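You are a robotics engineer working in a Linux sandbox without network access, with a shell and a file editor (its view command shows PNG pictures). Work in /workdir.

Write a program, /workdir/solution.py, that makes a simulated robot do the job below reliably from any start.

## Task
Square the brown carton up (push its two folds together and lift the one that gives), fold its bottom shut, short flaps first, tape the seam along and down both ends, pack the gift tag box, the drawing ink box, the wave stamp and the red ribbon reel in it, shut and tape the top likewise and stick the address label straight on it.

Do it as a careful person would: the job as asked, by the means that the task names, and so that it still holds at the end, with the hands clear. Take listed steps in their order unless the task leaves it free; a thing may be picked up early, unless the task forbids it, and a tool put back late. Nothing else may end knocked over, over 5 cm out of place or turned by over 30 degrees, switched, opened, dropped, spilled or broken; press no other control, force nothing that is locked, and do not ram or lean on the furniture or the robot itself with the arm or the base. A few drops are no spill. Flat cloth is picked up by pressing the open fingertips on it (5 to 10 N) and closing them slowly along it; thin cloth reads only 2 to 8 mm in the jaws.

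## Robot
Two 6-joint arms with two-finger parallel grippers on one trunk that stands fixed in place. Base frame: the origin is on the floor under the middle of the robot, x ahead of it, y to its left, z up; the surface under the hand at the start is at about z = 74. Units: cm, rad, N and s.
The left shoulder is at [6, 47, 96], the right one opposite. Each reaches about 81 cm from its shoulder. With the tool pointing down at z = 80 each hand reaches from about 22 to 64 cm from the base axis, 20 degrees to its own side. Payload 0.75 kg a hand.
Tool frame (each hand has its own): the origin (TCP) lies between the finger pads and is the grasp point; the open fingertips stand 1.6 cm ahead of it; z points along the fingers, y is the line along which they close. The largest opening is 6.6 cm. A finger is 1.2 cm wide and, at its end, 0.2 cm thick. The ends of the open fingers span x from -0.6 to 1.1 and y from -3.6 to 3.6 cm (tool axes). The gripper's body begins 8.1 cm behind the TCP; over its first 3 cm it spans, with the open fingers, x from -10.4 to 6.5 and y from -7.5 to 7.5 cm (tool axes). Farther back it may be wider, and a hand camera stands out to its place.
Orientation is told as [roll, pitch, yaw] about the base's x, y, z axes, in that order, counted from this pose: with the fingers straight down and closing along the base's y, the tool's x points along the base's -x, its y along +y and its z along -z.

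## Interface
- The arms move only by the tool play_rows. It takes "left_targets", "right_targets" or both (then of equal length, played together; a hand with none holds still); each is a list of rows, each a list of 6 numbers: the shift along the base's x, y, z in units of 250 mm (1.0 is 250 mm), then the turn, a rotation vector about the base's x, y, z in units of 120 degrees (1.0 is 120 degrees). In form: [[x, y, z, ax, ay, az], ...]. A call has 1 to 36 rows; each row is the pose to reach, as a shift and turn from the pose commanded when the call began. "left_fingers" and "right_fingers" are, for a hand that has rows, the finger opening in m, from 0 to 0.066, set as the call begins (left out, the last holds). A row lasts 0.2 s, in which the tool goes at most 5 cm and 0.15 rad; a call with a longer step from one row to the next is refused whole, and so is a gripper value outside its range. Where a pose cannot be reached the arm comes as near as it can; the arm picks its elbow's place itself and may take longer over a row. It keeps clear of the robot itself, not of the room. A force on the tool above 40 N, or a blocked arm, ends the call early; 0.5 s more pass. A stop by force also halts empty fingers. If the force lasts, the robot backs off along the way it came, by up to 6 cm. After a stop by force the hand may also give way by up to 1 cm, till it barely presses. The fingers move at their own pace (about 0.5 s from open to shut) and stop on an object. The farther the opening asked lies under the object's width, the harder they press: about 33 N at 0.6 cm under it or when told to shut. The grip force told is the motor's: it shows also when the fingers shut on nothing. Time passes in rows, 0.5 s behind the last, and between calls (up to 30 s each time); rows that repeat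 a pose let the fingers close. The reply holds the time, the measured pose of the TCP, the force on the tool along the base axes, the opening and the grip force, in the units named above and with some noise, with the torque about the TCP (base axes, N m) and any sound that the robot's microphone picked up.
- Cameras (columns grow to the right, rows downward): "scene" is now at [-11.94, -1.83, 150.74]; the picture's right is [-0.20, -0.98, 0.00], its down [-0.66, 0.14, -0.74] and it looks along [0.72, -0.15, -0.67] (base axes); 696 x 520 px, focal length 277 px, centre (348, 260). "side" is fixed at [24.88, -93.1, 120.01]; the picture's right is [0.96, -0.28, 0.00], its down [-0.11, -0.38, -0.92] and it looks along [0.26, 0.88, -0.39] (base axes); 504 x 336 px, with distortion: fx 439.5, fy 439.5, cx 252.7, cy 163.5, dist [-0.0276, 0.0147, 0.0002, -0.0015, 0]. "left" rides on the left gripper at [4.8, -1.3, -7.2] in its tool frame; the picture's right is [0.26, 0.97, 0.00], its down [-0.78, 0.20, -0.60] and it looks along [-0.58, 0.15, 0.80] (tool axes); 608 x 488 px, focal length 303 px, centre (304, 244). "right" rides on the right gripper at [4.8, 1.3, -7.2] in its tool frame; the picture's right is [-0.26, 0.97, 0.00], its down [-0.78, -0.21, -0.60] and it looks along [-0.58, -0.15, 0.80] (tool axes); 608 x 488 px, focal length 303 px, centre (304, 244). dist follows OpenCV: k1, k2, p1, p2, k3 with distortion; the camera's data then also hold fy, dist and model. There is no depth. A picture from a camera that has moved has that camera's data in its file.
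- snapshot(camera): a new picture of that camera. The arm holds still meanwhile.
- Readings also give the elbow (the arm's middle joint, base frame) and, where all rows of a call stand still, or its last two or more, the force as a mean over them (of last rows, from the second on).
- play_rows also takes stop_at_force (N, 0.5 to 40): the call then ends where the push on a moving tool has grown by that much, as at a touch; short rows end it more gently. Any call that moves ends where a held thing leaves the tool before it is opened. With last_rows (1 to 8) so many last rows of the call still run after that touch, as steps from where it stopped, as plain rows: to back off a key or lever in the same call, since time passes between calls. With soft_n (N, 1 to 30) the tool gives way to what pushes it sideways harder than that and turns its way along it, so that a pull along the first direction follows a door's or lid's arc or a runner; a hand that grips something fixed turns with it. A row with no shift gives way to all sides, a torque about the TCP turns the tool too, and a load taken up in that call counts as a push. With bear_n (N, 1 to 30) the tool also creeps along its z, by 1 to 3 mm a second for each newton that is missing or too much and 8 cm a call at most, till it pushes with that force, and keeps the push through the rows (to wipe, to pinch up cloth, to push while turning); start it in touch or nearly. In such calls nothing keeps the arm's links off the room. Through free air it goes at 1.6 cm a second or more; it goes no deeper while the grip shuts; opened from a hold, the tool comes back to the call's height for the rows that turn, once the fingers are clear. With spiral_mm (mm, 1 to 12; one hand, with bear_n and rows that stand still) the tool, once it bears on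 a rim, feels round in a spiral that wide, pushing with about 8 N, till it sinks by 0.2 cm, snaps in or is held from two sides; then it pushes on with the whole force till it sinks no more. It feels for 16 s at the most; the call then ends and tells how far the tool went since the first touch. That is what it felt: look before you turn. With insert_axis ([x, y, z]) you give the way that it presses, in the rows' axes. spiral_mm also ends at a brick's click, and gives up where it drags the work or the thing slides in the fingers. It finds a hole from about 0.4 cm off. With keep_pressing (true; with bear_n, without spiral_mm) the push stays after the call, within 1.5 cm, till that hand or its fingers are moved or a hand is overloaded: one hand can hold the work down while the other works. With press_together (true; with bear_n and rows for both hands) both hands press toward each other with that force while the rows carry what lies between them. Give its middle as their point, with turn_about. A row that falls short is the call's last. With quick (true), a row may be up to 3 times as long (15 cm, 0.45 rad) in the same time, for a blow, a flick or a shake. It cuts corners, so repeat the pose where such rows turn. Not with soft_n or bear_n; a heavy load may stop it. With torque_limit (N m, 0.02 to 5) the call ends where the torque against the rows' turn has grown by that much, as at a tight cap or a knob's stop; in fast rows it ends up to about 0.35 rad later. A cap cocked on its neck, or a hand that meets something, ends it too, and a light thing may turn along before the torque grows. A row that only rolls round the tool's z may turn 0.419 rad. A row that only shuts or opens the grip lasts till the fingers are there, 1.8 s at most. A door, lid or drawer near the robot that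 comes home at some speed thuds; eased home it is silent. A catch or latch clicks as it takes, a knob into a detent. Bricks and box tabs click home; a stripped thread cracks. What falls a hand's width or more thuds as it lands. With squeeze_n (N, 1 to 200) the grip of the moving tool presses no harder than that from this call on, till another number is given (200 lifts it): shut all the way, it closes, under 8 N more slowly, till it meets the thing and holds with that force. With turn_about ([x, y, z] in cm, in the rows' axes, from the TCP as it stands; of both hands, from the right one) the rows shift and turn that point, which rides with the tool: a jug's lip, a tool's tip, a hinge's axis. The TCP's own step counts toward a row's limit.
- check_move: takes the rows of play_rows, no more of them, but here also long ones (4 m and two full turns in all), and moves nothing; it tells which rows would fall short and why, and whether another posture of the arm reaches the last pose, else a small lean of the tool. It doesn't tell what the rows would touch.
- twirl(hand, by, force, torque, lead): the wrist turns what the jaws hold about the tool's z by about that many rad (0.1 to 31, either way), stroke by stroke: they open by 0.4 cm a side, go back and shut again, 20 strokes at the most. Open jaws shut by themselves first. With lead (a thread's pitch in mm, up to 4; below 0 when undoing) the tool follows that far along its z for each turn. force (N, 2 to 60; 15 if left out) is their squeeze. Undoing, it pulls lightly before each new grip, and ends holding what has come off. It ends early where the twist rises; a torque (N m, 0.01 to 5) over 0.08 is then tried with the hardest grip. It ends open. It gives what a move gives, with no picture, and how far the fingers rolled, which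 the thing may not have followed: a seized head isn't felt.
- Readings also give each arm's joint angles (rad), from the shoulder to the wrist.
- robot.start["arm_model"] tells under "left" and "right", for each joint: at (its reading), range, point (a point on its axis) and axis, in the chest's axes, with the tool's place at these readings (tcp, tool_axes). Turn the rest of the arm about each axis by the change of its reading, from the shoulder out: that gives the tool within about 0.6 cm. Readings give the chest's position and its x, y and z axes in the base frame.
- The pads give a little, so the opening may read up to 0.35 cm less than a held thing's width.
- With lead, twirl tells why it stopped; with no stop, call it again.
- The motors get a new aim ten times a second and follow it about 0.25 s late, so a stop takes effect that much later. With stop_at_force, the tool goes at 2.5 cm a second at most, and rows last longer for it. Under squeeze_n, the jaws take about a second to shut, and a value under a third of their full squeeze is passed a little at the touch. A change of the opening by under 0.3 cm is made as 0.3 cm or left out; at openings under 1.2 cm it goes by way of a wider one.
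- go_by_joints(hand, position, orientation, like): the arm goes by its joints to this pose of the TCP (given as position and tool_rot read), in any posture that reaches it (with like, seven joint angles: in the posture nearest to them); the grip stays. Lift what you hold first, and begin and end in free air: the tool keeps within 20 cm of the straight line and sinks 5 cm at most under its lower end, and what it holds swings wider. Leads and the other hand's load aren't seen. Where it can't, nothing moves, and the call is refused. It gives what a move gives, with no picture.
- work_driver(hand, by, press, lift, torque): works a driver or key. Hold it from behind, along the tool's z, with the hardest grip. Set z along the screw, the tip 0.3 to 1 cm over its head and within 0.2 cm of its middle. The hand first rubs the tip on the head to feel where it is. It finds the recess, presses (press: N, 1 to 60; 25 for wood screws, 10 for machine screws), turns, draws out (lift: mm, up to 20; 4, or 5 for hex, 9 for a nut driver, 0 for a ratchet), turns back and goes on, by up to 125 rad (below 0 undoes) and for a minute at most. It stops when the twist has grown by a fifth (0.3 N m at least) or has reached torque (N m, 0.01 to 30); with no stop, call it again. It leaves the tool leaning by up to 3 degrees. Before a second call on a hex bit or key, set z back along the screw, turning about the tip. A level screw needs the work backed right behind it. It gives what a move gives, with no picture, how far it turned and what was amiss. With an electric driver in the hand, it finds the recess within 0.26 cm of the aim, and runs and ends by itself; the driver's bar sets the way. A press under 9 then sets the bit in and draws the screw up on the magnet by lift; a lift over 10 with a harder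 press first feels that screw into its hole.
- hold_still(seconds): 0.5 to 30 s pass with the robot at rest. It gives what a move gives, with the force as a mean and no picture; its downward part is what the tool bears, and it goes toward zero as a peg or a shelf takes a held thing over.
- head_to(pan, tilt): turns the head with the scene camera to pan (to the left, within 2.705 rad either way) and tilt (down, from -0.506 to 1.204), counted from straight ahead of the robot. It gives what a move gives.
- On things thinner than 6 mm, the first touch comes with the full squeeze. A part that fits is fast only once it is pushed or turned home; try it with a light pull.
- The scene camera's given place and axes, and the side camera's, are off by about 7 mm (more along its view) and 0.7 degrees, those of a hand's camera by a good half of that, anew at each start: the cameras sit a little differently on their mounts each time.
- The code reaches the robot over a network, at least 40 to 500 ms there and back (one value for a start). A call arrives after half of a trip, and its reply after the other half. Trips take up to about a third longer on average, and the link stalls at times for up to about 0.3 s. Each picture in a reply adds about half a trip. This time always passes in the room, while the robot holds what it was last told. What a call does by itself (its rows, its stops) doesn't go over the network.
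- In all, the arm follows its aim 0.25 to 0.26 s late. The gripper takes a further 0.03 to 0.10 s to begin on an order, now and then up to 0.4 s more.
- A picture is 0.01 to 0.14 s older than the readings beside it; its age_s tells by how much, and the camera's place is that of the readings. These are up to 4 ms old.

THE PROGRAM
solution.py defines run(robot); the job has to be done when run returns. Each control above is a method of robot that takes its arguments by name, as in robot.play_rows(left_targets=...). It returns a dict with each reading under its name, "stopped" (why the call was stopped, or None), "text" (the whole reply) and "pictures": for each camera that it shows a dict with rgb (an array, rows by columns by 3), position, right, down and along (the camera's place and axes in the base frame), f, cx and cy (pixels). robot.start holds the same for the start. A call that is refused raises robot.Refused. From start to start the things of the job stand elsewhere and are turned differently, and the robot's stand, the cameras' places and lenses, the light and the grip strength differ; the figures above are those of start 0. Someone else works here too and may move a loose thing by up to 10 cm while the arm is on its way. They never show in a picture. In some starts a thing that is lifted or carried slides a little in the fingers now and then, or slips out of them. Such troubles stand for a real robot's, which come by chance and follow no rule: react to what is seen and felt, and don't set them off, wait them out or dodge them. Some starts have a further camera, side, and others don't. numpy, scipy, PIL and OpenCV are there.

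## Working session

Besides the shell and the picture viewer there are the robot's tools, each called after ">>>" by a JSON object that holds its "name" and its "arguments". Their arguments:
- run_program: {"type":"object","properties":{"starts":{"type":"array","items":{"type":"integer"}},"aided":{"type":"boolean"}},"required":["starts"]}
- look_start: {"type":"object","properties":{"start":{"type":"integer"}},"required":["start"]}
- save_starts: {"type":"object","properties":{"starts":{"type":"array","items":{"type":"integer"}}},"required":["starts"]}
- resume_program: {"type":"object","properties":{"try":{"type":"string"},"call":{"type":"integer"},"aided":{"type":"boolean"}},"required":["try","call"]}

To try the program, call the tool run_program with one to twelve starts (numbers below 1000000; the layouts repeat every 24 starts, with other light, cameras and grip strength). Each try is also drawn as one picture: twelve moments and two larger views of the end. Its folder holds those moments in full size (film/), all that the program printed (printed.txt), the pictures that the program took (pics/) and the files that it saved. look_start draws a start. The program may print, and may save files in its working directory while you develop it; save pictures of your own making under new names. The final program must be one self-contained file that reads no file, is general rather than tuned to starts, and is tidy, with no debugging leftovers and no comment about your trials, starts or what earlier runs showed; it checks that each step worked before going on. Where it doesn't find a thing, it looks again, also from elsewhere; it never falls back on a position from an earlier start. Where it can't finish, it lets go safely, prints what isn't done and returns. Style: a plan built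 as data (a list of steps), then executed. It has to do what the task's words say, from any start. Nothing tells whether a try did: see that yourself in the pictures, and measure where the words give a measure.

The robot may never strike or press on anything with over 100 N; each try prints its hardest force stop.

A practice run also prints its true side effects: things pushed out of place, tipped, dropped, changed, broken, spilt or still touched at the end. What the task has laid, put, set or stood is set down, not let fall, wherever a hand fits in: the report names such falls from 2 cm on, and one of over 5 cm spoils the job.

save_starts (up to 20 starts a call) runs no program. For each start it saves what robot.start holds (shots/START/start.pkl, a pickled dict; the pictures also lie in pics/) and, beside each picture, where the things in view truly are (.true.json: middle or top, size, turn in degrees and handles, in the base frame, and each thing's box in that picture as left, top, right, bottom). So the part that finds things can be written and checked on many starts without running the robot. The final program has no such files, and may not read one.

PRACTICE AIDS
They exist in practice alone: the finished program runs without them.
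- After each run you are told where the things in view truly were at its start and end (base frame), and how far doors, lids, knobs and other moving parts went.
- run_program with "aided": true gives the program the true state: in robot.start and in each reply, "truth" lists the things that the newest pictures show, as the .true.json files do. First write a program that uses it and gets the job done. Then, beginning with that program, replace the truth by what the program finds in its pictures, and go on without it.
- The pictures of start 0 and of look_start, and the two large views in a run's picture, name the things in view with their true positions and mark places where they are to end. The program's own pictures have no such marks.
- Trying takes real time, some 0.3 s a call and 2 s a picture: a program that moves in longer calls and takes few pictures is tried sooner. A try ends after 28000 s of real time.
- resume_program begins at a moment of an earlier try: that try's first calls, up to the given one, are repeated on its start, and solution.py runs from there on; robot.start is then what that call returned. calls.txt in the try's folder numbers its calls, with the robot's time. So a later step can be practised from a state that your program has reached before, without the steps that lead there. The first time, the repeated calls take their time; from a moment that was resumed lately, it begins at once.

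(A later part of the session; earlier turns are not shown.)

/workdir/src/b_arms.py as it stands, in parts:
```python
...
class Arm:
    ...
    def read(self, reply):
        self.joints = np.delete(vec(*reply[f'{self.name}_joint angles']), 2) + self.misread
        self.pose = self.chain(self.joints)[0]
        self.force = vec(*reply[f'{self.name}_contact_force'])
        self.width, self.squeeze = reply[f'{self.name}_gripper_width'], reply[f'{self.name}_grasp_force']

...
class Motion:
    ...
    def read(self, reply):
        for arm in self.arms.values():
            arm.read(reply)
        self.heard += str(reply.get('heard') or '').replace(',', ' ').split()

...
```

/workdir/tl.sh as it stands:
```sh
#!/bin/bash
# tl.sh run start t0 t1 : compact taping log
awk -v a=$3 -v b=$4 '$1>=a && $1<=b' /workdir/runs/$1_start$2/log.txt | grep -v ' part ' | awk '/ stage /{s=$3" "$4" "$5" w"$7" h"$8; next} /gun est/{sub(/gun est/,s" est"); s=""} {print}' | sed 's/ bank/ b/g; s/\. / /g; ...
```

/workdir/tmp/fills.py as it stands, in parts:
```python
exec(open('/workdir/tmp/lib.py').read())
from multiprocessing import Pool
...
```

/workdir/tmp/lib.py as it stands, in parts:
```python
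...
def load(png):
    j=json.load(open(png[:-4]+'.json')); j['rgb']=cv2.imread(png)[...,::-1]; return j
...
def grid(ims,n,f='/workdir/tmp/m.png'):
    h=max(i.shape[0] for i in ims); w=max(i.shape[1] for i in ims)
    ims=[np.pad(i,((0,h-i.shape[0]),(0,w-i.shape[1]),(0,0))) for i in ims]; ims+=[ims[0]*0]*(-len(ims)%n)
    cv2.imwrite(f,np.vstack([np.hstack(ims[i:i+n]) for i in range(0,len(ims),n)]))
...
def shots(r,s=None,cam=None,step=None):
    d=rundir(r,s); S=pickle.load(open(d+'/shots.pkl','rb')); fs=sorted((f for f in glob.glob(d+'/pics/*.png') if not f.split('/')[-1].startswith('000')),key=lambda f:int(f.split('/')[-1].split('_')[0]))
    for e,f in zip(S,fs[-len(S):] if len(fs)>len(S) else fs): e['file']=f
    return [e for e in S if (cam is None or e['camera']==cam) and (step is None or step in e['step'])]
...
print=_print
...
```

```bash
cd /workdir && python3 tmp/fi.py 092 0,1 21 23 | awk '/==/{print} /R y.* z 92.2 d.*\|/' | cut -c1-104 | head -64; grep -h -B1 -A4 'flaps (' runs/092_start23/log.txt | awk '$1>536 && $1<560' | cut -c1-140
```

```text
== 092 21 0
 572 fold R y  5.4 z 92.2 d 0.1 -0.4 -0.4 F -2  -3   1 | L y 22.8 z 98.0 d 0.0  0.0  0.2 F -7   1   0
 573 fold R y  5.4 z 92.2 d-0.1 -0.2 -0.4 F -2  -7  -1 | L y 21.0 z 97.6 d 0.0 -0.2  0.2 F -7   4   2
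 574 fold R y  5.4 z 92.2 d-0.1 -0.0 -0.4 F -1 -10  -1 | L y 19.9 z 97.0 d 0.3  0.9  0.2 F -3   6   3
 575 keep R y  5.4 z 92.2 d 0.1 -0.3 -0.4 F -3 -14   1 | L y 19.9 z 97.0 d 0.4  1.0 -0.6 F  7   7   4
 576 keep R y  5.4 z 92.2 d 0.4 -0.0 -0.3 F -1 -12   0 | L y 19.9 z 97.0 d 0.4  1.1 -0.4 F 10   8   4
 577 keep R y  5.4 z 92.2 d 0.3  0.1 -0.4 F  1 -10  -3 | L y 19.9 z 97.0 d 0.4  0.8  0.3 F 10   7   3
 578 fold R y  5.4 z 92.2 d 0.2  0.0 -0.4 F -0 -12  -2 | L y 19.1 z 96.1 d 0.6  1.7  1.0 F -2  12   7
 579 keep R y  5.4 z 92.2 d 0.3  0.1 -0.4 F  1 -11  -2 | L y 19.1 z 96.1 d 0.8  1.8  0.1 F -7  14   9
 580 keep R y  5.4 z 92.2 d 0.2  0.0 -0.5 F  3 -10   0 | L y 19.1 z 96.1 d 0.8  1.8  0.0 F -4  14   7
 581 keep R y  5.4 z 92.2 d 0.0  0.0 -0.5 F  1  -8   0 | L y 19.1 z 96.1 d 0.8  1.8  0.0 F  1  13   8
 582 fold R y  5.4 z 92.2 d-0.2 -0.1 -0.6 F  0  -7   0 | L y 18.4 z 95.0 d 0.9  2.3  0.7 F -6  14  15
 584 keep R y  5.4 z 92.2 d-0.2 -0.1 -0.5 F -1  -9   2 | L y 18.4 z 95.0 d 1.2  2.4  0.5 F -8  15  16
 584 keep R y  5.4 z 92.2 d 0.0  0.0 -0.4 F -3 -14   0 | L y 18.4 z 95.0 d 1.4  2.5  0.3 F -8  16  14
 586 keep R y  5.4 z 92.2 d 0.0  0.0 -0.4 F -2 -15   3 | L y 18.4 z 95.0 d 1.4  2.5  0.2 F -7  15  13
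 587 fold R y  5.4 z 92.2 d 0.1  0.0 -0.2 F -1  -8   5 | L y 18.0 z 93.8 d 1.5  3.2  0.2 F  1  11  12
== 092 21 1
 608 fold R y  2.9 z 92.2 d-0.0 -0.1 -0.4 F -1  -2   1 | L y 20.3 z 98.0 d 0.2  0.1  0.1 F -9   2   0
 609 fold R y  2.9 z 92.2 d-0.3 -0.1 -0.5 F -0  -4   0 | L y 18.7 z 97.6 d-0.1 -0.6  0.2 F-10   5  -1
 610 fold R y  2.9 z 92.2 d-0.2 -0.2 -0.6 F -1  -7   0 | L y 17.4 z 97.0 d 0.1 -0.0  0.1 F -8   7   2
 611 fold R y  2.9 z 92.2 d-0.2 -0.1 -0.5 F -2  -6  -1 | L y 16.3 z 96.1 d 0.2 -0.3  0.0 F -9   6   6
 612 fold R y  2.9 z 92.2 d-0.3 -0.1 -0.4 F -2  -3   1 | L y 15.7 z 95.0 d 0.1 -0.3  0.4 F  3   1   9
 614 fold R y  2.9 z 92.2 d-0.3 -0.1 -0.4 F -1  -2   0 | L y 15.4 z 93.8 d-0.3 -0.6 -0.7 F  3   1   7
 615 fold R y  2.9 z 92.2 d-0.1 -0.0 -0.4 F -1  -3   0 | L y 15.3 z 91.9 d 0.1  0.0  1.0 F -3   1  14
 617 fold R y  2.9 z 92.2 d-0.0 -0.1 -0.5 F -1  -0   1 | L y 15.3 z 91.9 d 0.1 -0.0  1.0 F  1   0  16
 619 fold R y  1.3 z 92.2 d-0.0  0.1  0.0 F  2   5  -2 | L y 17.7 z 97.2 d 0.0  0.0 -0.6 F  3  -1  -3
== 092 23 0
 514 fold R y  5.0 z 92.2 d-0.0 -0.4 -0.4 F -1  -4   2 | L y 22.4 z 98.0 d-0.0  0.1 -0.3 F -7   2   0
 515 fold R y  5.0 z 92.2 d 0.0 -0.2 -0.4 F -2  -5   0 | L y 22.0 z 98.0 d 0.1  0.2 -0.1 F -8   2   0
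 516 fold R y  5.0 z 92.2 d 0.1 -0.2 -0.4 F -3  -7   1 | L y 20.7 z 97.6 d 0.1  0.4 -0.1 F -7   6   1
 518 fold R y  5.0 z 92.2 d-0.0 -0.1 -0.3 F -2 -10   1 | L y 19.5 z 97.0 d 0.6  1.7  0.0 F -5  10   4
 518 keep R y  5.0 z 92.2 d 0.0 -0.1 -0.3 F -4 -16   4 | L y 19.5 z 97.0 d 0.7  2.0 -1.1 F  6   9   3
 519 keep R y  5.0 z 92.2 d 0.0 -0.1 -0.3 F -6 -17   2 | L y 19.5 z 97.0 d 0.7  1.5  0.1 F  0  12   3
 520 keep R y  5.0 z 92.2 d 0.1 -0.0 -0.3 F -4 -17   5 | L y 19.5 z 97.0 d 0.7  1.3  0.2 F 10  11   5
 522 fold R y  5.0 z 92.2 d 0.4 -0.0 -0.3 F -2 -15   2 | L y 18.7 z 96.1 d 1.0  2.3  0.8 F  0  12   9
 522 keep R y  5.0 z 92.2 d 0.4 -0.1 -0.4 F -1 -15   5 | L y 18.7 z 96.1 d 1.2  2.2  0.0 F -3  13  10
 524 keep R y  5.0 z 92.2 d 0.5 -0.1 -0.4 F  1 -12   3 | L y 18.7 z 96.1 d 1.3  2.2  0.1 F -9  16   8
 524 keep R y  5.0 z 92.2 d 0.4 -0.0 -0.3 F  4 -11   2 | L y 18.7 z 96.1 d 1.3  2.2  0.0 F -7  15   9
 526 fold R y  5.0 z 92.2 d 0.5 -0.1 -0.3 F  3  -7   0 | L y 18.0 z 95.0 d 1.6  2.8  1.1 F -5  15  16
 527 keep R y  5.0 z 92.2 d 0.4 -0.1 -0.3 F  5  -4   0 | L y 18.0 z 95.0 d 2.0  3.0  0.8 F -2  15  18
== 092 23 1
 573 fold R y  3.9 z 92.2 d-0.2 -0.2 -0.4 F -1  -4   1 | L y 21.4 z 98.0 d 0.0 -0.1 -0.1 F -9   0   0
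 575 fold R y  3.9 z 92.2 d-0.2  0.1 -0.1 F -1  -3   1 | L y 19.6 z 97.6 d-0.7 -2.0 -0.3 F -9   2  -2
 576 fold R y  3.9 z 92.2 d-0.2  0.1 -0.1 F -0  -4   1 | L y 18.6 z 97.0 d-0.8 -2.2 -0.4 F -8   2   1
 577 fold R y  3.9 z 92.2 d-0.2  0.1 -0.1 F -1  -2   0 | L y 17.6 z 96.1 d-0.8 -1.8 -0.6 F -3   2   3
 578 fold R y  3.9 z 92.2 d-0.3  0.2 -0.1 F -1  -3   2 | L y 16.9 z 95.0 d-0.8 -1.5 -0.8 F  1   0   4
 580 fold R y  3.9 z 92.2 d-0.2  0.2  0.0 F  0   0   1 | L y 16.4 z 93.8 d-0.5 -1.1 -0.5 F  4  -1   9
 581 fold R y  3.9 z 92.2 d-0.0  0.1 -0.1 F  0   0   1 | L y 16.4 z 91.9 d 0.5  0.2  1.3 F  5  -1  18
 583 fold R y  3.9 z 92.2 d-0.1  0.0 -0.2 F -0   1   1 | L y 16.4 z 91.9 d 0.5  0.2  1.3 F  4  -0  18
 585 fold R y  2.3 z 92.2 d 0.0  0.1  0.0 F  2   5  -2 | L y 18.8 z 97.2 d 0.1 -0.0 -0.7 F  1  -0  -3
538 TRUE c [42.4 -12. 86.1] ex -31.9 ez [-0.0, 0.0, -1.0] th 87 bb6 fb50 lb91 rb89
538 flaps (-24, 72) (6, 95) (7, 95) (50, 61) (75, 60)
538 box [42.4 -11.9 -32.1 2.7 6.6 53.4 84.3 88.] 1.0 0.9 0.8
538 TRUE c [42.4 -12. 86.1] ex -31.9 ez [-0.0, 0.0, -1.0] th 87 bb6 fb50 lb91 rb89
552 pinch left 0.0
552 TROUBLE in fold the far long bottom flap : the flap is not in the fingers ['fold_long_flap:1916', 'bring_box:1799', 'swing:1782']
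```

```bash
cd /workdir && grep -h 'TROUBLE' runs/08[6-9]_*/log.txt runs/09*/log.txt | sed 's/^[0-9]* TROUBLE in //; s/ \[.*//; s/; the commanded.*//; s/row [0-9]*/row/' | cut -c1-120 | sort | uniq -c | sort -rn | head -50; ls -d runs/08[6-9]_* runs/09* | wc -l; for r in 088 091 092; do for d in runs/${r}_*; do awk '/ #[0-9]+ /{if ($0 ~ /long/) printf "%s ", $1-t; t=$1}' $d/log.txt; echo -n "| "; done; echo; done
```

```text
     12 press the label down : the label is not on the carton
      8 turn the carton over : the carton does not come into place
      8 fold the near long top flap : the left hand cannot reach
      6 fold the near long bottom flap : the right hand cannot reach
      5 check the bottom tape : the tape did not cover the seam
      4 slide the carton away from the label feeder : the carton does not come into place
      4 pack the wave stamp : the wave stamp does not stay where it is seen
      4 fold the near long bottom flap : the flaps do not give
      4 fold the near long bottom flap : stopped in row (left hand): the arm was blocked (hand on something outside)
      4 find the things and calibrate the arms : not all things are to be seen
      3 tape the bottom : stopped in row (right hand): the held thing left the tool
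      3 take the address label : the label is still on the feeder
      3 fold the far long bottom flap : the flaps do not give
      3 check the bottom tape : the left arm cannot follow its path at
      2 tape the top : stopped in row (right hand): the held thing left the tool
      2 tape the bottom : the flaps do not lie flat
      2 pack the gift tag box : stopped in row (right hand): the held thing left the tool
      2 fold the far long bottom flap : the flap is not in the fingers
      2 check the bottom tape : stopped in row (right hand): the held thing left the tool
      1 turn the carton over : the carton slips between the hands
      1 turn its ends to the hands : stopped in row (right hand): the force on the tool passed its limit at 46 N (the readings a
      1 tape the top : the flaps do not lie flat
      1 tape the top : nothing is felt under the fingers
      1 tape the bottom : the right arm cannot follow its path at
      1 tape the bottom : nothing is felt under the fingers
      1 take the address label : more than the label is in the fingers
      1 square the carton up : the fold has not lifted
      1 put the tape gun back : stopped in row (right hand): the held thing left the tool
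      1 move the tape gun aside : stopped in row (right hand): the held thing left the tool
      1 move the other goods aside : stopped in row (left hand): the held thing left the tool
      1 fold the short bottom flaps : the flaps do not give
      1 check the bottom tape : the tape does not stick
50
64 36 18 77 35 | 99 29 17 53 33 | 60 38 | 55 35 16 | 50 31 17 51 33 | 48 28 16 51 29 | 49 61 18 51 31 | 53 34 | 48 26 15 51 32 | 52 40 18 49 32 | 55 31 20 55 34 | 49 37 18 | 
61 44 21 68 40 | 49 27 17 51 31 | 60 36 19 64 43 | 53 29 18 51 33 | 55 31 20 59 38 | 51 67 | 75 26 16 50 28 | 49 32 17 57 35 | 50 32 19 52 32 | | 48 27 15 45 30 | 56 53 17 54 34 | 
54 43 20 52 34 | | 55 38 15 49 29 | 110 34 18 56 36 | 76 30 16 50 31 | 48 26 16 45 28 | 53 60 18 53 31 | 89 27 15 48 29 | 47 84 17 48 29 | 72 35 17 50 32 | | 47 28 18 48 30 | 
```

```bash
cd /workdir && ./tl.sh 092 4 780 1030 170 | grep -v ' box ' | head -70
```

```text
781 heard snap
781 2 1.3 30 w2.2 h3 est [1.6 -0.1 1.3] b 1 TRUE [0.5 -0.2 1.1] b 0 yaw 1 lean 30 F [1 5 4] 0.0 0.0
784 -1.5 1.3 36 w2.2 h3 est [-1.8 -0.2 1.3] b 0 TRUE [-3 -0.3 1.1] b -1 yaw 0 lean 35 F [1 -1 1] 0.0 0.0
787 -5 1.3 42 w2.2 h3 est [-4.7 -0.2 0.9] b 1 TRUE [-5.1 -0.2 1.2] b 0 yaw 0 lean 45 F [2 -1 3] 0.0 0.0
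789 -7.5 1.3 45 w2.2 h3 est [-7.5 0 1] b 1 TRUE [-7.9 -0.1 1.1] b 0 yaw 0 lean 47 F [3 -4 1] 0.0 0.0
796 felt left 0.5 -0.05
800 -9 1.3 47 w2.2 h3 est [-8.9 -0.6 1.2] b 2 TRUE [-9.4 0 1.1] b 0 yaw 0 lean 50 F [3 -4 1] 0.4 0.7
802 -10.3 1.3 48 w2.2 h3 est [-11.5 -0.9 -0.6] b 1 TRUE [-12.9 -0.1 -1.5] b 1 yaw -2 lean 44 F [2 -5 -5] 0.5 0.8
804 -12.8 0.8 51 w2.2 h3 est [-12 0.9 2.1] b -1 TRUE [-13.2 1.8 1.2] b -2 yaw 1 lean 51 F [2 -3 -4] 0.0 0.0
806 -12.9 -0.5 53 w2.2 h3 est [-12.6 -0 -0] b -1 TRUE [-14 1.1 -1] b -2 yaw 0 lean 52 F [2 -1 -2] 0.1 0.2
807 -11.6 -0.5 55 w2.2 h0 est [-10.1 -0.6 -0] b 0 TRUE [-11.6 0.4 -1.3] b -1 yaw 0 lean 55 F [-2 2 -3] -0.0 -0.0
809 -11.6 -1.6 57 w2.3 h0 est [-10.1 -1 -1.1] b -1 TRUE [-11.5 0.2 -3.2] b -2 yaw -1 lean 53 F [-3 -0 -2] 0.1 0.2
811 -11.6 -3 59 w2.4 h0 est [-10.6 -1.2 -3] b -1 TRUE [-11.5 0.5 -5.5] b -4 yaw -2 lean 53 F [-4 0 -2] 0.2 0.4
813 -11.6 -0.5 55 w2.4 h0 est [-11.1 -0.3 -0.9] b -1 TRUE [-11.7 1.3 -2.5] b -5 yaw -3 lean 48 F [-5 2 -8] 0.1 0.2
815 -11.6 -1.6 57 w2.4 h0 est [-11.3 -0.7 -1.3] b -2 TRUE [-11.5 0.9 -3] b -6 yaw -3 lean 50 F [-4 0 -2] 0.0 0.1
817 -11.6 -3 59 w2.5 h0 est [-11.4 -0.8 -3.1] b -1 TRUE [-11.5 0.7 -5.2] b -7 yaw -5 lean 51 F [-5 -1 -2] 0.0 0.0
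819 -11.6 -0.5 55 w2.5 h0 est [-11.4 -1.1 -0.9] b -1 TRUE [-11.6 0.7 -1.9] b -7 yaw -6 lean 47 F [-6 2 -7] 0.1 0.3
821 -11.6 -1.6 57 w2.5 h0 est [-11.4 -1 -1.2] b -2 TRUE [-11.6 1.1 -2.5] b -8 yaw -7 lean 47 F [-5 1 -3] 0.2 0.6
822 -11.6 -3 59 w2.6 h0 est [-11.5 -0.9 -3] b -2 TRUE [-11.6 1.5 -4.4] b -9 yaw -6 lean 49 F [-4 -0 -1] 0.1 0.3
824 -11.6 -4.4 61 w2.6 h0 est [-11.7 0.1 -4.4] b -2 TRUE [-11.5 1.6 -5] b -10 yaw -7 lean 51 F [-6 1 -2] -0.5 -0.9
826 -11.6 -5.8 61 w2.6 h0 est [-11.7 -0.8 -5.7] b -2 TRUE [-11.6 0.5 -6.3] b -10 yaw -8 lean 51 F [-4 1 -2] -0.1 -0.2
828 -11.6 -5.8 46 w2.6 h0 est [-12.1 -1.2 -6.4] b -1 TRUE [-13.3 0.2 -6.4] b -5 yaw -13 lean 37 F [-8 5 -6] 0.0 0.0
830 -11.6 -5.8 36 w2.6 h0 est [-12.2 -1 -6] b -1 TRUE [-14.8 1.3 -5.5] b -1 yaw -21 lean 25 F [-7 3 -6] 0.0 0.0
832 -11.8 -5.8 30 w2.6 h0 est [-12 -0.9 -5.8] b -1 TRUE [-15 2.3 -4.9] b 1 yaw -25 lean 19 F [-6 2 -4] 0.0 0.0
834 -12 -5.8 24 w2.6 h0 est [-11.9 -0.9 -5.7] b -1 TRUE [-15.4 3.4 -4.5] b 3 yaw -25 lean 12 F [-5 5 -3] 0.0 0.0
844 #598 tape the bottom
860 #604 lay the tape gun aside
867 TRUE c [44 -12 86.1] ex -14.7  th 88 bb53 fb53 lb88 rb90
867 blues 10 1 2 1 -18 -20 -3 2 2 3
867 TRUE c [44 -12 86.1] ex -14.7  th 88 bb53 fb53 lb88 rb90
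867 TRUE c [44 -12 86.1] ex -14.7  th 88 bb53 fb53 lb88 rb90
867 flaps (-19, 53) (2, 68) (24, 72) (54, 83) (73, 76)
867 TRUE c [44 -12 86.1] ex -14.7  th 88 bb53 fb53 lb88 rb90
882 pinch left 0.4
895 TRUE c [44.7 -6.7 86.1] ex -30.7  th 87 bb53 fb46 lb88 rb90
910 pinch left 0.4
925 TRUE c [42.6 -9.1 86.1] ex -33.2  th 87 bb53 fb42 lb88 rb89
933 gun (42, 180) [42.5 -63 0] [43.3 -62.9 -0.5] ([[42.3, -63.1, 76.9]], -1.0)
957 held 0.7 [-1.9 3.2 19.3]
957 TRUE c [41.8 -10.3 86.1] ex -30.6  th 87 bb90 fb54 lb90 rb90
957 TRUE c [41.8 -10.3 86.1] ex -30.6  th 87 bb90 fb54 lb90 rb90
961  est [14.8 1.5 2.1] b -6 TRUE [14.5 1.1 2] b -5 yaw 1 lean 11 F [-2 -5 -6] 0.6 -5.6
962  est [14.9 0 2] b 0 TRUE [14.7 -0.1 2.2] b 0 yaw 0 lean 11 F [-4 -6 -8] 0.1 0.5
965 15 -3 4 w2.2 h0 est [14.9 0.4 -2.8] b -1 TRUE [14.4 0.5 -2.7] b -1 yaw -2 lean 3 F [0 -0 -2] -0.0 -0.0
967 14.5 -6 0 w2.2 h0 est [14.4 0 -6] b -1 TRUE [14.3 -0.1 -6] b 0 yaw -1 lean 0 F [1 -1 -2] 0.1 0.0
969 11.6 -6 0 w2.3 h0 est [10.2 0.1 -6.6] b 0 TRUE [11.7 0.3 -7] b 0 yaw 0 lean 3 F [10 8 -4] -0.1 0.7
971 11.6 -4 3 w2.3 h0 est [10.1 0 -4.5] b 0 TRUE [11.5 0.6 -4.8] b -1 yaw -2 lean 5 F [8 5 -4] -0.0 0.6
973 11.6 -2 6 w2.3 h0 est [10.1 -0.1 -2.5] b 0 TRUE [11.5 0.4 -2.7] b -1 yaw -1 lean 8 F [6 1 -6] -0.0 0.3
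975 15 -3 4 w2.2 h0 est [15 0.5 -2] b -1 TRUE [13.7 0.4 -2.1] b -2 yaw 0 lean 4 F [-4 -5 -6] -0.2 -0.7
977 14.5 -6 0 w2.2 h0 est [14.5 0.1 -5.5] b -1 TRUE [13.1 0.3 -5.7] b -2 yaw -4 lean 0 F [-1 0 -2] -0.1 -0.5
979 11.6 -6 0 w2.3 h0 est [11.1 -0.5 -6.4] b 0 TRUE [11.5 -0.3 -7] b -1 yaw -3 lean 4 F [11 6 -4] -0.2 0.8
981 11.6 -4 3 w2.3 h1 est [11 -0.1 -4.2] b 0 TRUE [11.6 -0.2 -4.8] b -1 yaw 2 lean 8 F [10 7 -4] -0.0 0.6
983 11.6 -2 6 w2.3 h2 est [11.1 -0.1 -2.5] b 0 TRUE [11.6 0.2 -2.8] b -2 yaw -2 lean 11 F [8 2 -7] -0.1 0.3
985 11.6 0 9 w2.3 h3 est [10.7 0.5 0.6] b -1 TRUE [11.2 0.8 0.4] b -3 yaw 0 lean 14 F [4 1 -4] -0.0 0.1
987 11.7 2 12 w2.2 h3 est [11.8 -0.2 1.8] b -1 TRUE [10.4 -0.2 1.4] b -2 yaw -1 lean 11 F [2 2 -5] 0.0 -0.9
990 8.8 2 17 w2.2 h3 est [9.2 -0.2 1.8] b 0 TRUE [8 -0.3 1.5] b -1 yaw -1 lean 17 F [3 7 -3] -0.1 -0.2
991 8.4 1.3 18 w2.2 h3 est [8.9 -0.3 1.6] b 0 TRUE [7.4 -0.5 1.1] b -1 yaw 1 lean 18 F [2 6 3] -0.0 -0.1
993 7 1.3 21 w2.2 h3 est [6.9 -0.3 1.4] b 0 TRUE [5.6 -0.4 1.2] b -1 yaw -1 lean 21 F [2 7 5] -0.1 -0.2
995 5.3 1.3 24 w2.2 h3 est [5.3 -0.2 1.3] b 0 TRUE [4.2 -0.4 1.2] b -1 yaw -1 lean 25 F [2 6 5] 0.0 0.0
1003 felt left 0.5 0.09
1007 heard snap
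1007 2 1.3 30 w2.2 h4 est [1.5 -0.2 1.3] b 0 TRUE [0.3 -0.3 1.2] b -1 yaw 0 lean 30 F [0 2 1] 0.0 0.0
1010 -1.5 1.3 36 w2.2 h4 est [-1.1 -0.2 1.2] b 1 TRUE [-1.9 -0.4 1.1] b 0 yaw 0 lean 38 F [2 -1 4] 0.0 0.0
1012 -5 1.3 42 w2.2 h4 est [-4.9 -0.1 0.9] b 1 TRUE [-5.4 -0.2 1.2] b 0 yaw 0 lean 45 F [3 -3 0] 0.0 0.0
1015 -7.5 1.3 45 w2.2 h4 est [-7.4 -1 1.1] b 2 TRUE [-7.7 0 1.2] b 0 yaw 0 lean 49 F [3 -4 2] 0.7 1.2
1022 felt left 0.5 -0.07
1026 -9 1.3 47 w2.3 h4 est [-9 0.3 0.9] b 2 TRUE [-9 1.2 1.3] b 0 yaw 1 lean 52 F [3 -4 2] 0.2 0.3
1028 -10.3 1.3 48 w2.2 h4 est [-11.6 -0.4 -0.7] b 1 TRUE [-13.2 0.7 -1.7] b 0 yaw -1 lean 44 F [3 -6 -5] 0.3 0.5
1030 -12.8 0.8 51 w2.2 h4 est [-12.1 0.6 1.9] b -1 TRUE [-13.8 1.7 0.8] b -2 yaw 1 lean 50 F [3 -4 -5] -0.0 -0.1
```

```bash
cd /workdir && for d in runs/08[6-9]_* runs/09*; do awk -v d=${d#runs/} '/heard snap/{f=1;next} f&&/stage/{if ($3>-11) print d, $1, $3,$4,$5; f=0}' $d/log.txt; done; ./tl.sh 092 4 715 783 170 | grep -v ' box ' | head -40; grep -n -i 'snap\|tape' runs/092_start4/text.txt | grep -v snapshot | cut -c1-100 | head -5
```

```text
088_start0 1392 15 -3 4
088_start1 1252 15 -3 4
088_start2 1165 15 -3 4
088_start3 1243 15 -3 4
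088_start3 1248 11.6 -4 3
088_start4 795 15 -3 4
088_start4 989 8.4 1.3 18
088_start4 1127 15 -3 4
088_start4 1139 14.5 -6 0
088_start4 1153 8.4 1.3 18
088_start4 1307 8.4 1.3 18
088_start5 1285 11.6 -2 6
088_start6 754 15 -3 4
088_start6 1348 15 -3 4
088_start7 1480 15 -3 4
091_start11 1694 15 -3 4
091_start13 1176 15 -3 4
091_start14 1580 15 -3 4
091_start15 1202 15 -3 4
091_start18 638 8.4 1.3 18
091_start18 771 15 -3 4
091_start18 797 8.4 1.3 18
091_start18 929 15 -3 4
091_start18 1084 15 -3 4
091_start18 1110 8.4 1.3 18
091_start18 1173 15 -3 4
091_start18 1264 15 -3 4
091_start18 1301 8.4 1.3 18
091_start18 1366 15 -3 4
091_start19 1308 15 -3 4
091_start19 1314 11.6 -4 3
091_start20 1446 15 -3 4
091_start21 813 15 -3 4
091_start21 997 15 -3 4
091_start21 1022 8.4 1.3 18
091_start21 1153 15 -3 4
091_start21 1178 8.4 1.3 18
091_start21 1781 15 -3 4
091_start21 1796 8.4 1.3 18
091_start21 1930 15 -3 4
091_start21 1946 8.4 1.3 18
091_start23 1166 15 -3 4
091_start9 1352 15 -3 4
091_start9 1359 11.6 -4 3
092_start10 1330 15 -3 4
092_start10 1337 11.6 -4 3
092_start16 1300 15 -3 4
092_start16 1306 11.6 -4 3
092_start17 1381 15 -3 4
092_start18 1232 15 -3 4
092_start18 1248 8.4 1.3 18
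092_start2 1052 15 -3 4
092_start21 808 15 -3 4
092_start21 970 15 -3 4
092_start21 1562 15 -3 4
092_start21 1577 8.4 1.3 18
092_start22 1094 15 -3 4
092_start23 1189 15 -3 4
092_start4 781 2 1.3 30
092_start4 1007 2 1.3 30
092_start4 1737 15 -3 4
092_start4 1753 8.4 1.3 18
092_start8 1112 15 -3 4
731 held 0.6 [-0.1 0.3 19]
731 TRUE c [43.3 -9.1 86.1] ex -26.4  th 87 bb90 fb53 lb90 rb90
731 TRUE c [43.3 -9.1 86.1] ex -26.4  th 87 bb90 fb53 lb90 rb90
735  est [14.9 1 2.1] b -5 TRUE [14.6 1.2 1.7] b -5 yaw 0 lean 12 F [1 1 -2] 0.7 -4.2
736  est [15 0.3 2.1] b -1 TRUE [14.6 0.4 1.7] b -1 yaw -1 lean 11 F [-6 -7 -8] -0.0 -0.0
739 15 -3 4 w2.2 h0 est [14.9 0.6 -3] b -1 TRUE [14.5 0.6 -3.2] b -1 yaw 0 lean 3 F [-6 -7 -7] 0.0 -0.5
741 14.5 -6 0 w2.2 h0 est [14.2 -0.1 -6.2] b -1 TRUE [13.8 0.1 -6.5] b 0 yaw -3 lean -1 F [-4 -5 -4] 0.1 -0.1
744 11.6 -6 0 w2.3 h0 est [10.3 0.2 -6.6] b 0 TRUE [11.7 0.5 -7.4] b 0 yaw 0 lean 3 F [11 7 -3] -0.1 0.6
745 11.6 -4 3 w2.3 h0 est [10.1 0 -4.5] b 0 TRUE [11.6 0.7 -5.1] b -1 yaw -2 lean 5 F [10 7 -3] -0.1 0.5
747 11.6 -2 6 w2.3 h0 est [10.1 0 -2.3] b 0 TRUE [11.5 0.5 -2.8] b -1 yaw 0 lean 8 F [9 5 -4] -0.0 0.2
749 15 -3 4 w2.2 h0 est [15.3 0.2 -1.8] b -1 TRUE [13.7 0.5 -2.4] b -2 yaw -4 lean 4 F [-6 -6 -8] -0.2 -0.5
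752 14.5 -6 0 w2.2 h0 est [14.4 0 -5.6] b -1 TRUE [12.9 -0.2 -6] b -1 yaw 0 lean 0 F [-1 -1 -1] 0.0 -0.3
754 11.6 -6 0 w2.3 h0 est [11.1 -0.4 -6.6] b 0 TRUE [11.4 -0.2 -7.5] b -1 yaw -2 lean 4 F [12 7 -4] -0.1 0.9
756 11.6 -4 3 w2.3 h0 est [11 -0.3 -4.4] b 0 TRUE [11.5 -0 -5.2] b -1 yaw -1 lean 7 F [12 6 -2] -0.0 0.6
757 11.6 -2 6 w2.3 h1 est [11 -0 -2.3] b 0 TRUE [11.6 0.2 -3.1] b -1 yaw 2 lean 10 F [8 5 -5] -0.0 0.4
759 11.6 0 9 w2.3 h2 est [10.9 0.4 0.4] b 0 TRUE [11.4 0.7 -0.2] b -2 yaw 1 lean 13 F [7 5 -3] -0.0 0.2
761 11.7 2 12 w2.2 h2 est [11.9 0.1 1.9] b -1 TRUE [10.5 0.2 1.2] b -2 yaw 0 lean 11 F [3 3 -6] -0.0 -0.7
764 8.8 2 17 w2.2 h2 est [9 0 2.1] b 0 TRUE [7.5 0.1 1.4] b -2 yaw -1 lean 16 F [4 8 -1] -0.1 -0.3
765 8.4 1.3 18 w2.2 h2 est [8.9 -0.2 1.8] b -1 TRUE [7.6 -0.2 1.1] b -2 yaw -1 lean 19 F [3 8 4] 0.0 -0.3
767 7 1.3 21 w2.2 h2 est [7.1 -0.5 1.5] b 0 TRUE [5.9 -0.5 1.1] b -1 yaw -1 lean 22 F [2 5 6] -0.0 -0.0
769 5.3 1.3 24 w2.2 h2 est [5.4 -0.2 1.4] b 0 TRUE [4.1 -0.4 1.1] b 0 yaw 0 lean 24 F [3 6 6] -0.1 -0.2
778 felt left 0.5 0.14
781 heard snap
781 2 1.3 30 w2.2 h3 est [1.6 -0.1 1.3] b 1 TRUE [0.5 -0.2 1.1] b 0 yaw 1 lean 30 F [1 5 4] 0.0 0.0
9680:heard: snap
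12428:heard: snap
15131:heard: snap
21378:heard: snap, rip
22126:heard: snap, ripawk: fatal: cannot open file `runs/086_start2/log.txt' for reading: No such file or directory
```

```bash
cd /workdir && ./tl.sh 092 21 715 765 170 | grep -v ' box ' | head -40; ./tl.sh 092 21 765 1120 170 | grep  'heard\|blues\|#\|TROUBLE\|held\|TRUE c' | head -30
```

```text
717 -9 1.3 47 w2.3 h10 est [-9 -0.6 1] b 2 TRUE [-8.6 0.4 1.1] b 0 yaw 2 lean 52 F [3 -4 2] 0.4 0.7
718 -10.3 1.3 48 w2.3 h11 est [-10.6 0.1 0.9] b 2 TRUE [-10.2 1 1] b 1 yaw 3 lean 53 F [4 -4 -0] 0.1 0.2
721 -12.8 0.8 51 w2.2 h11 est [-12.7 -0.3 1.8] b 0 TRUE [-13.7 0.7 0.5] b -1 yaw 2 lean 50 F [4 -4 -5] 0.3 0.5
722 -12.9 -0.5 53 w2.2 h11 est [-12.8 -0.4 -0.1] b -1 TRUE [-13.8 0.7 -1.3] b -1 yaw 2 lean 52 F [-1 1 -2] 0.1 0.2
724 -11.6 -0.5 55 w2.2 h1 est [-10.4 -0.5 0.3] b -1 TRUE [-11.8 0.8 -1.3] b -2 yaw 1 lean 54 F [-4 1 -1] 0.1 0.1
725 -11.6 -1.6 57 w2.3 h1 est [-10.7 -1.2 -1.5] b -1 TRUE [-11.7 0.3 -3.6] b -2 yaw 1 lean 53 F [-5 -0 -2] 0.2 0.5
727 -11.6 -3 59 w2.3 h1 est [-11 -0.8 -3] b -1 TRUE [-11.6 0.7 -5.6] b -3 yaw -1 lean 54 F [-3 -0 -2] 0.2 0.3
728 -11.6 -4.4 61 w2.4 h1 est [-11.1 -1 -4.6] b -1 TRUE [-11.4 0.5 -7.4] b -3 yaw -2 lean 54 F [-4 0 -2] 0.3 0.5
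730 -11.6 -5.8 61 w2.4 h1 est [-11.5 -0.7 -5.7] b -1 TRUE [-11.6 1 -8.7] b -4 yaw -3 lean 54 F [-4 -0 -2] 0.2 0.4
732 -11.6 -5.8 46 w2.4 h0 est [-11.8 -0.9 -6.1] b 0 TRUE [-12.6 0.8 -8.6] b -2 yaw -3 lean 39 F [-8 6 -4] 0.3 0.6
734 -11.6 -5.8 36 w2.4 h0 est [-12.7 -0 -5.6] b -1 TRUE [-13.9 1.3 -7.8] b -2 yaw -4 lean 29 F [-8 4 -2] 0.0 0.0
736 -11.8 -5.8 30 w2.4 h0 est [-13.3 -0.3 -5.5] b -2 TRUE [-14.7 1.1 -7.4] b -1 yaw -3 lean 22 F [-9 2 0] 0.0 0.0
738 -12 -5.8 24 w2.4 h0 est [-13.8 -0.4 -5.2] b -3 TRUE [-15.3 1 -6.8] b -1 yaw -4 lean 16 F [-10 4 4] 0.0 0.0
747 #562 tape the bottom
755 heard snap
763 #568 lay the tape gun aside
770 TRUE c [44.2 -11.8 86.1] ex -30.0  th 88 bb90 fb90 ft6 lb90
770 blues -59 -58 -59 -59 -61 -62 -61 -63 -64 -64
770 blues 2 1 1
770 TRUE c [44.2 -11.8 86.1] ex -30.0  th 88 bb90 fb90 ft6 lb90
799 held 0.5 [-0.4 -0.3 16.7]
799 TRUE c [44.2 -12.3 86.1] ex -30.0  th 88 bb90 fb90 ft9 lb90
799 TRUE c [44.2 -12.3 86.1] ex -30.1  th 88 bb90 fb90 ft9 lb90
882 heard snap, rip
898 heard snap
926 TRUE c [45.6 -12.7 86.1] ex -29.0  th 88 bb90 fb90 ft6 lb90
926 blues -58 -58 -58 -60 -60 -61 -62 -63 -64 -63
926 blues -2 -8 -48
926 TRUE c [45.6 -12.7 86.1] ex -29.0  th 88 bb90 fb90 ft6 lb90
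958 held 0.5 [0.8 -1.4 19.3]
958 TRUE c [45.7 -13.2 86.1] ex -29.0  th 88 bb90 fb90 ft8 lb90
958 TRUE c [45.7 -13.2 86.1] ex -29.0  th 88 bb90 fb90 ft8 lb90
1067 heard snap
1096 TRUE c [45.8 -13 86.1] ex -29.0  th 88 bb90 fb90 ft6 lb90
1096 blues -58 -57 -58 -60 -60 -62 -63 -63 -63 -64
1096 blues -57 -58 -57
1096 #839 check the bottom tape
1096 TRUE c [45.8 -13 86.1] ex -29.0  th 88 bb90 fb90 ft6 lb90
1110 TRUE c [45.4 -14.9 86.1] ex -3.7  th 88 bb90 fb90 ft6 lb90
1119 TRUE c [45 -14.8 86.1] ex -3.0  th 88 bb90 fb90 ft6 lb90
```

```bash
cd /workdir && cat tmp/lib.py | head -70; python3 - <<'E'
import pickle
for s in pickle.load(open('/workdir/runs/092_start4/shots.pkl','rb')):
    if 755<s['t']<800 or 860<s['t']<870: print(s['n'],round(s['t']),s['camera'],[k for k in s['truth'] if 'carton' not in k])
E
ls runs/092_start4/pics | sed -n '1,3p;200,203p'; sed -n 9660,9682p runs/092_start4/text.txt | cut -c1-200
```

```text
import glob,json,pickle,time,sys
for f in sorted(glob.glob('/workdir/src/*.py')): exec(compile(open(f).read(),f,'exec'))
np.set_printoptions(precision=2,suppress=True,linewidth=170)
def load(png):
    j=json.load(open(png[:-4]+'.json')); j['rgb']=cv2.imread(png)[...,::-1]; return j
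def truth(s):
    T={}
    for f in glob.glob(f'/workdir/shots/{s}/pics/*.true.json'):
        t=json.load(open(f))
        for e in (t if isinstance(t,list) else t.get('things',t)): T[e['name']]=e
    return T
def draw(pic,parts,sc=3,pad=12,size=None,im=None,text=''):
    px=np.vstack([pic.project(p) for _,p in parts]); lo=np.floor(px.min(0)-pad).astype(int); hi=np.ceil(px.max(0)+pad).astype(int)
    if size:
        m=(lo+hi)//2; r=int((hi-lo).max()/2); lo=m-r; hi=m+r; sc=size/(2*r)
    src=(pic.rgb if im is None else np.dstack([im*255]*3))[...,::-1]
    M=np.float32([[sc,0,(-lo[0])*sc],[0,sc,(-lo[1])*sc]]); o=cv2.warpAffine(np.ascontiguousarray(src),M,(size,size) if size else tuple(((hi-lo)*sc).astype(int)),flags=cv2.INTER_CUBIC)
    o=(255*(o.clip(0,255)/255)**.75).astype(np.uint8)
    for n,rows in outline_samples(pic,parts).items():
        P=px[rows[:,0].astype(int)]*(1-rows[:,2:3])+px[rows[:,1].astype(int)]*rows[:,2:3]
        for p in P: cv2.circle(o,tuple(((p-lo)*sc).round().astype(int).tolist()),0 if size and size<200 else 1,(255,0,255),-1)
    cv2.putText(o,text,(2,11),0,.38,(0,255,255),1)
    return o
def grid(ims,n,f='/workdir/tmp/m.png'):
    h=max(i.shape[0] for i in ims); w=max(i.shape[1] for i in ims)
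    ims=[np.pad(i,((0,h-i.shape[0]),(0,w-i.shape[1]),(0,0))) for i in ims]; ims+=[ims[0]*0]*(-len(ims)%n)
    cv2.imwrite(f,np.vstack([np.hstack(ims[i:i+n]) for i in range(0,len(ims),n)]))
exec(open('/workdir/dev/harness.py').read())
def rundir(r,s=None):
    L=sorted(glob.glob('/workdir/runs/%s_start%s'%('*' if r=='l' else '%03d'%int(r),'*' if s is None else s)))
    return L[-1]
def shots(r,s=None,cam=None,step=None):
    d=rundir(r,s); S=pickle.load(open(d+'/shots.pkl','rb')); fs=sorted((f for f in glob.glob(d+'/pics/*.png') if not f.split('/')[-1].startswith('000')),key=lambda f:int(f.split('/')[-1].split('_')[0]))
    for e,f in zip(S,fs[-len(S):] if len(fs)>len(S) else fs): e['file']=f
    return [e for e in S if (cam is None or e['camera']==cam) and (step is None or step in e['step'])]
def replay(e):
    class Rb:
        def snapshot(s,camera):
            return dict(e.get('reply',{}),pictures={camera:dict(e['raw'],rgb=cv2.imread(e['file'])[...,::-1])})
    job=object.__new__(Job); job.__dict__.update(thaw(e['job'])); job.left,job.right=job.arms['left'],job.arms['right']; job.robot=Rb()
    if 'scene' not in job.mounts:
        job.mounts=dict.fromkeys(('scene',*HANDS),np.zeros(6))
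        for a in job.arms.values(): a.misread=np.zeros(6)
    return job,job.look(e['camera'])
print=_print
def tc(*a,**k): pass
def log(*a): print(*[np.round(x,1) if isinstance(x,(float,np.ndarray)) else x for x in a])
np.set_printoptions(precision=2)
516 756 scene ['gift tag box', 'drawing ink box', 'wave stamp', 'red ribbon reel', 'address label', 'blue tape gun']
518 757 scene ['gift tag box', 'drawing ink box', 'wave stamp', 'red ribbon reel', 'address label', 'blue tape gun']
520 759 scene ['gift tag box', 'drawing ink box', 'wave stamp', 'red ribbon reel', 'address label', 'blue tape gun']
522 761 scene ['gift tag box', 'drawing ink box', 'wave stamp', 'red ribbon reel', 'address label', 'blue tape gun']
524 764 scene ['gift tag box', 'drawing ink box', 'wave stamp', 'red ribbon reel', 'address label', 'blue tape gun']
526 765 scene ['gift tag box', 'drawing ink box', 'wave stamp', 'red ribbon reel', 'address label', 'blue tape gun']
528 767 scene ['gift tag box', 'drawing ink box', 'wave stamp', 'red ribbon reel', 'address label', 'blue tape gun']
530 769 scene ['gift tag box', 'drawing ink box', 'wave stamp', 'red ribbon reel', 'address label', 'blue tape gun']
540 781 scene ['gift tag box', 'drawing ink box', 'wave stamp', 'red ribbon reel', 'address label', 'blue tape gun']
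542 784 scene ['gift tag box', 'drawing ink box', 'wave stamp', 'red ribbon reel', 'address label', 'blue tape gun']
544 787 scene ['gift tag box', 'drawing ink box', 'wave stamp', 'red ribbon reel', 'address label', 'blue tape gun']
546 789 scene ['gift tag box', 'drawing ink box', 'wave stamp', 'red ribbon reel', 'address label', 'blue tape gun']
607 867 scene ['gift tag box', 'drawing ink box', 'wave stamp', 'red ribbon reel', 'address label', 'blue tape gun']
608 867 scene ['gift tag box', 'drawing ink box', 'wave stamp', 'red ribbon reel', 'address label', 'blue tape gun']
609 867 scene ['gift tag box', 'drawing ink box', 'wave stamp', 'red ribbon reel', 'address label', 'blue tape gun']
610 867 scene ['gift tag box', 'drawing ink box', 'wave stamp', 'red ribbon reel', 'address label', 'blue tape gun']
611 867 scene ['gift tag box', 'drawing ink box', 'wave stamp', 'red ribbon reel', 'address label', 'blue tape gun']
612 867 scene ['gift tag box', 'drawing ink box', 'wave stamp', 'red ribbon reel', 'address label', 'blue tape gun']
000_left.json
000_left.png
000_right.json
1340_scene.png
1353_scene.json
1353_scene.png
1354_scene.json
left_position: [45.96, -2.81, 93.17]
left_tool_rot: [0.016, -0.963, -1.602]
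left_contact_force: [-1.3, 1.7, 15.9]
left_torque: [-0.21, -0.02, 0.12]
left_gripper_width: 0.0
left_grasp_force: 16.0
left_joint angles: [0.695, 0.709, 0.0, 1.213, 1.059, 0.819, -1.506]
left_elbow: [24.5, 31.63, 114.9]
right_position: [38.5, -6.43, 110.52]
right_tool_rot: [-0.621, -0.545, 1.485]
right_contact_force: [3.4, 3.6, 3.6]
right_torque: [0.04, -0.36, 0.14]
right_gripper_width: 2.17
right_grasp_force: 19.6
right_joint angles: [1.025, 0.098, 0.0, 1.501, -0.457, 0.857, -0.105]
right_elbow: [10.6, -39.4, 125.3]
right joints allow a turn about the tool's z of: [3.142, -2.967]
chest position: [-0.02, 0.02, 96.0]
chest axes: [[1.0, 0.0, 0.0003], [0.0, 1.0, 0.0], [-0.0003, 0.0, 1.0]]
head pan, tilt: [-0.298, 0.899]
heard: snap
stops so far: 3, the hardest at 40 N
#540 snapshot taken
```

```bash
cd /workdir && cat > tmp/v2.py <<'E'
exec(open('/workdir/tmp/lib.py').read())
r,s=sys.argv[1:3]; ns=[int(x) for x in sys.argv[3].split(',')]
S={e['n']:e for e in shots(r,s)}
ims=[]
for n in ns:
    e=S[n]; im=cv2.imread(e['file'])[105:265,270:430]
    im=cv2.resize(im,None,fx=2.4,fy=2.4,interpolation=cv2.INTER_CUBIC); im=(255*(im/255)**.75).astype(np.uint8)
    cv2.putText(im,f"{n} t{e['t']:.0f}",(2,14),0,.5,(0,255,255),1); ims.append(im)
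grid(ims,3)
E
python3 tmp/v2.py 92 4 524,530,540,542,546,607; grep -n 'stops so far' runs/092_start4/text.txt | awk '{k=$4; if(k!=p) print; p=k}' | head
```

```text
8111:stops so far: 1, the hardest at 40 N
8160:stops so far: 2, the hardest at 40 N
8209:stops so far: 3, the hardest at 40 N
```

View /workdir/tmp/m.png

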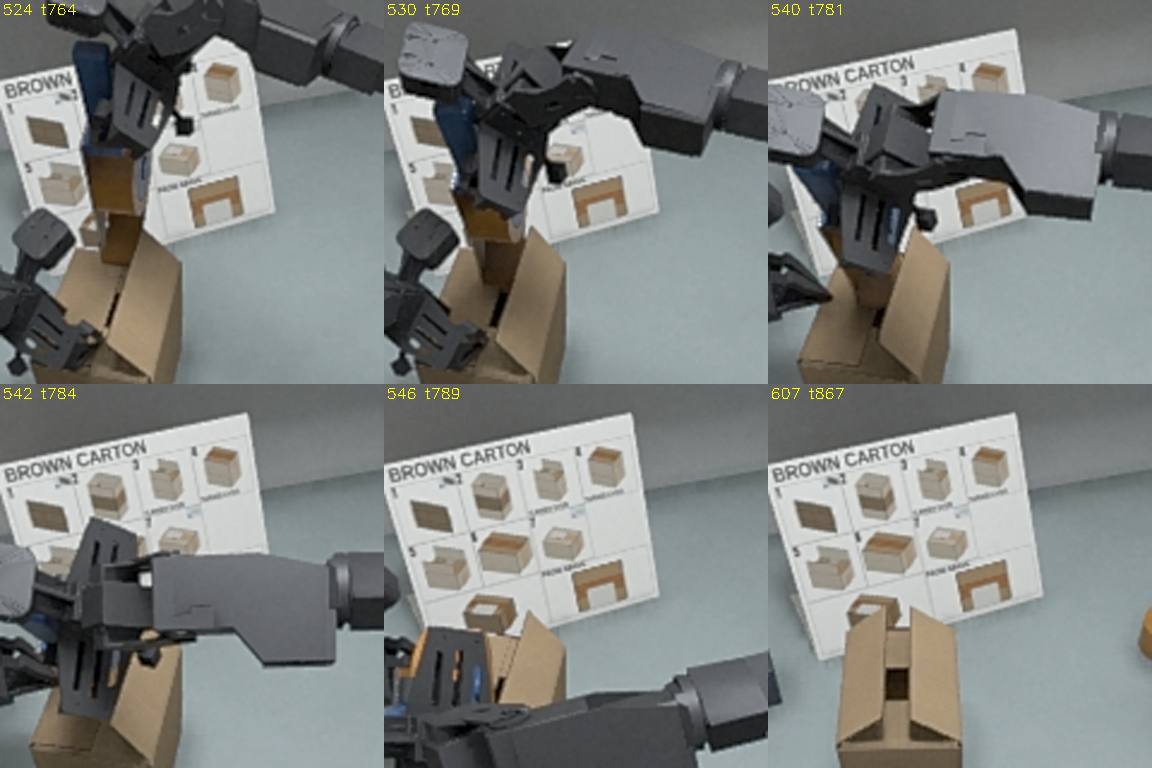

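```bash
cd /workdir && for d in runs/088_* runs/09[12]*; do awk -v d=${d#runs/} '/ held [0-9-]/{h=$3; f=1;next} f&&/TRUE c/{s=""; for(i=1;i<=NF;i++) if ($i ~ /^(fb|bb|ft|bt)[0-9]/ && substr($i,3)+0>30 && substr($i,3)+0<86) s=s" "$i; if (s!="") print d,$1,h,s; n++; f=0} END{printf ""}' $d/log.txt; done; grep -c ' held [0-9-]' runs/092*/log.txt | tr '\n' ' '; echo; awk '$2>=722 && $2<=733' runs/092_start4/trace.txt | cut -c1-140; grep -A3 -B3 ' held 0.6' runs/092_start4/log.txt | head -12 | cut -c1-140; ./tl.sh 092 4 610 700 170 | grep -v ' box ' | head -40
```

```text
092_start4 731 0.6  fb53
092_start4 957 0.7  fb54
runs/092_start10/log.txt:2 runs/092_start14/log.txt:0 runs/092_start16/log.txt:2 runs/092_start17/log.txt:2 runs/092_start18/log.txt:2 runs/092_start2/log.txt:2 runs/092_start21/log.txt:4 runs/092_start22/log.txt:2 runs/092_start23/log.txt:2 runs/092_start4/log.txt:5 runs/092_start6/log.txt:0 runs/092_start8/log.txt:2 
486 723 attempt>tape_seam>travel R [49.5 -28.9 110.4] d[0.1 0.2 -0.1] F[1 0 -7] w2.2
487 725 tape_seam>hold_flaps>travel L [40.3 -4.7 99.5] d[-0.3 -0.2 0.1] F[-3 5 -0] w6.54
488 726 hold_flaps>settle>stay L [40.3 -4.7 99.5] d[0.1 -0.2 0.2] F[-1 2 1] w6.54
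489 728 hold_flaps>settle>stay L [40.3 -4.7 99.5] d[0 -0.1 -0.2] F[0 -2 1] w6.54
490 729 tape_seam>hold_flaps>move L [40.3 -4.7 94 ] d[-0.2 0.3 -0.3] F[-1 1 11] w6.44
491 731 tape_seam>hold_flaps>move L [40.3 -4.7 92.5] d[0.2 0.3 0.6] F[-0 0 19] w6.58
700 box [44.4 -7.6 -29.4 1.9 85.7 48. 86.7 90.] 0.9 0.9 1.0
700 TRUE c [44. -8. 86.1] ex -29.3 ez [0.0, 0.0, -1.0] th 88 bb53 fb43 lb88 rb89
708 gun (42, 180) [42.5 -63. 0.] [42.4 -62.9 -0.4] ([[41.4, -63.1, 76.9]], 0.0)
731 held 0.6 [-0.1 0.3 19.]
731 TRUE c [43.3 -9.1 86.1] ex -26.4 ez [0.0, 0.0, -1.0] th 87 bb90 fb53 lb90 rb90
731 box [43.7 -8.7 -26.4 2.1 94.3 90.6 90.2 90.] 0.8 0.9 0.7
731 TRUE c [43.3 -9.1 86.1] ex -26.4 ez [0.0, 0.0, -1.0] th 87 bb90 fb53 lb90 rb90
--
1696 box [42.3 -10.2 -31.1 -0.8 51.8 52.9 79.2 83.7] 1.0 0.9 0.9
1696 TRUE c [42.2 -10.5 79.2] ex -31.0 ez [0.0, -0.0, 1.0] th 89 bt51 ft51 lb90 lt88
1704 gun (42, 180) [42.5 -63. 0.] [42.9 -63. -0.5] ([[42.0, -63.2, 76.9]], 0.0)
1729 held 0.6 [-4.8 6.6 20.2]
610 gun (42, 180) [42.5 -63 0] [42.3 -63 -0.6] ([[41.3, -63.1, 76.9]], -1.0)
630 held 0.7 [-2.1 0 20.9]
630 TRUE c [46.4 -6.6 86.1] ex -28.1  th 87 bb90 fb90 lb90 rb90
630 TRUE c [46.4 -6.6 86.1] ex -28.1  th 87 bb90 fb90 lb90 rb90
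635  est [14.9 0.7 1.9] b -4 TRUE [14.5 0.7 1.6] b -4 yaw 3 lean 12 F [1 2 -2] 0.7 -3.5
639  est [13.4 -2 0.4] b 3 TRUE [12.9 -2 0.1] b 3 yaw 0 lean 9 F [1 1 -3] 0.1 -0.0
642 15 -3 4 w2.2 h0 est [12.6 -2.2 -4.3] b 3 TRUE [12.3 -2.5 -4.6] b 3 yaw 4 lean 1 F [-6 -8 -8] 0.1 -0.0
642 TROUBLE in tape the bottom : the right arm cannot follow its path at [62 -14 107] ['tape_seam:2104', 'start_tape:2044', 'roll_tape:1994']
646 STOP stopped in row 4 (right hand): the force on the tool passed its limit at 40 N (the readings are from after the stop); th
649 STOP stopped in row 4 (right hand): the force on the tool passed its limit at 40 N (the readings are from after the stop); th
652 STOP stopped in row 4 (right hand): the force on the tool passed its limit at 40 N (the readings are from after the stop); th
661 TRUE c [42.5 -4.8 86.1] ex -41.3  th 89 bb53 fb53 lb88 rb90
683 TRUE c [42.5 -4.8 86.1] ex -41.3  th 89 bb53 fb53 lb88 rb90
683 flaps (-25, 76) (0, 81) (26, 88) (55, 98) (73, 94)
683 TRUE c [42.5 -4.8 86.1] ex -41.3  th 89 bb53 fb53 lb88 rb90
692 pinch left 0.5
700 TRUE c [44 -8 86.1] ex -29.3  th 88 bb53 fb43 lb88 rb89
```

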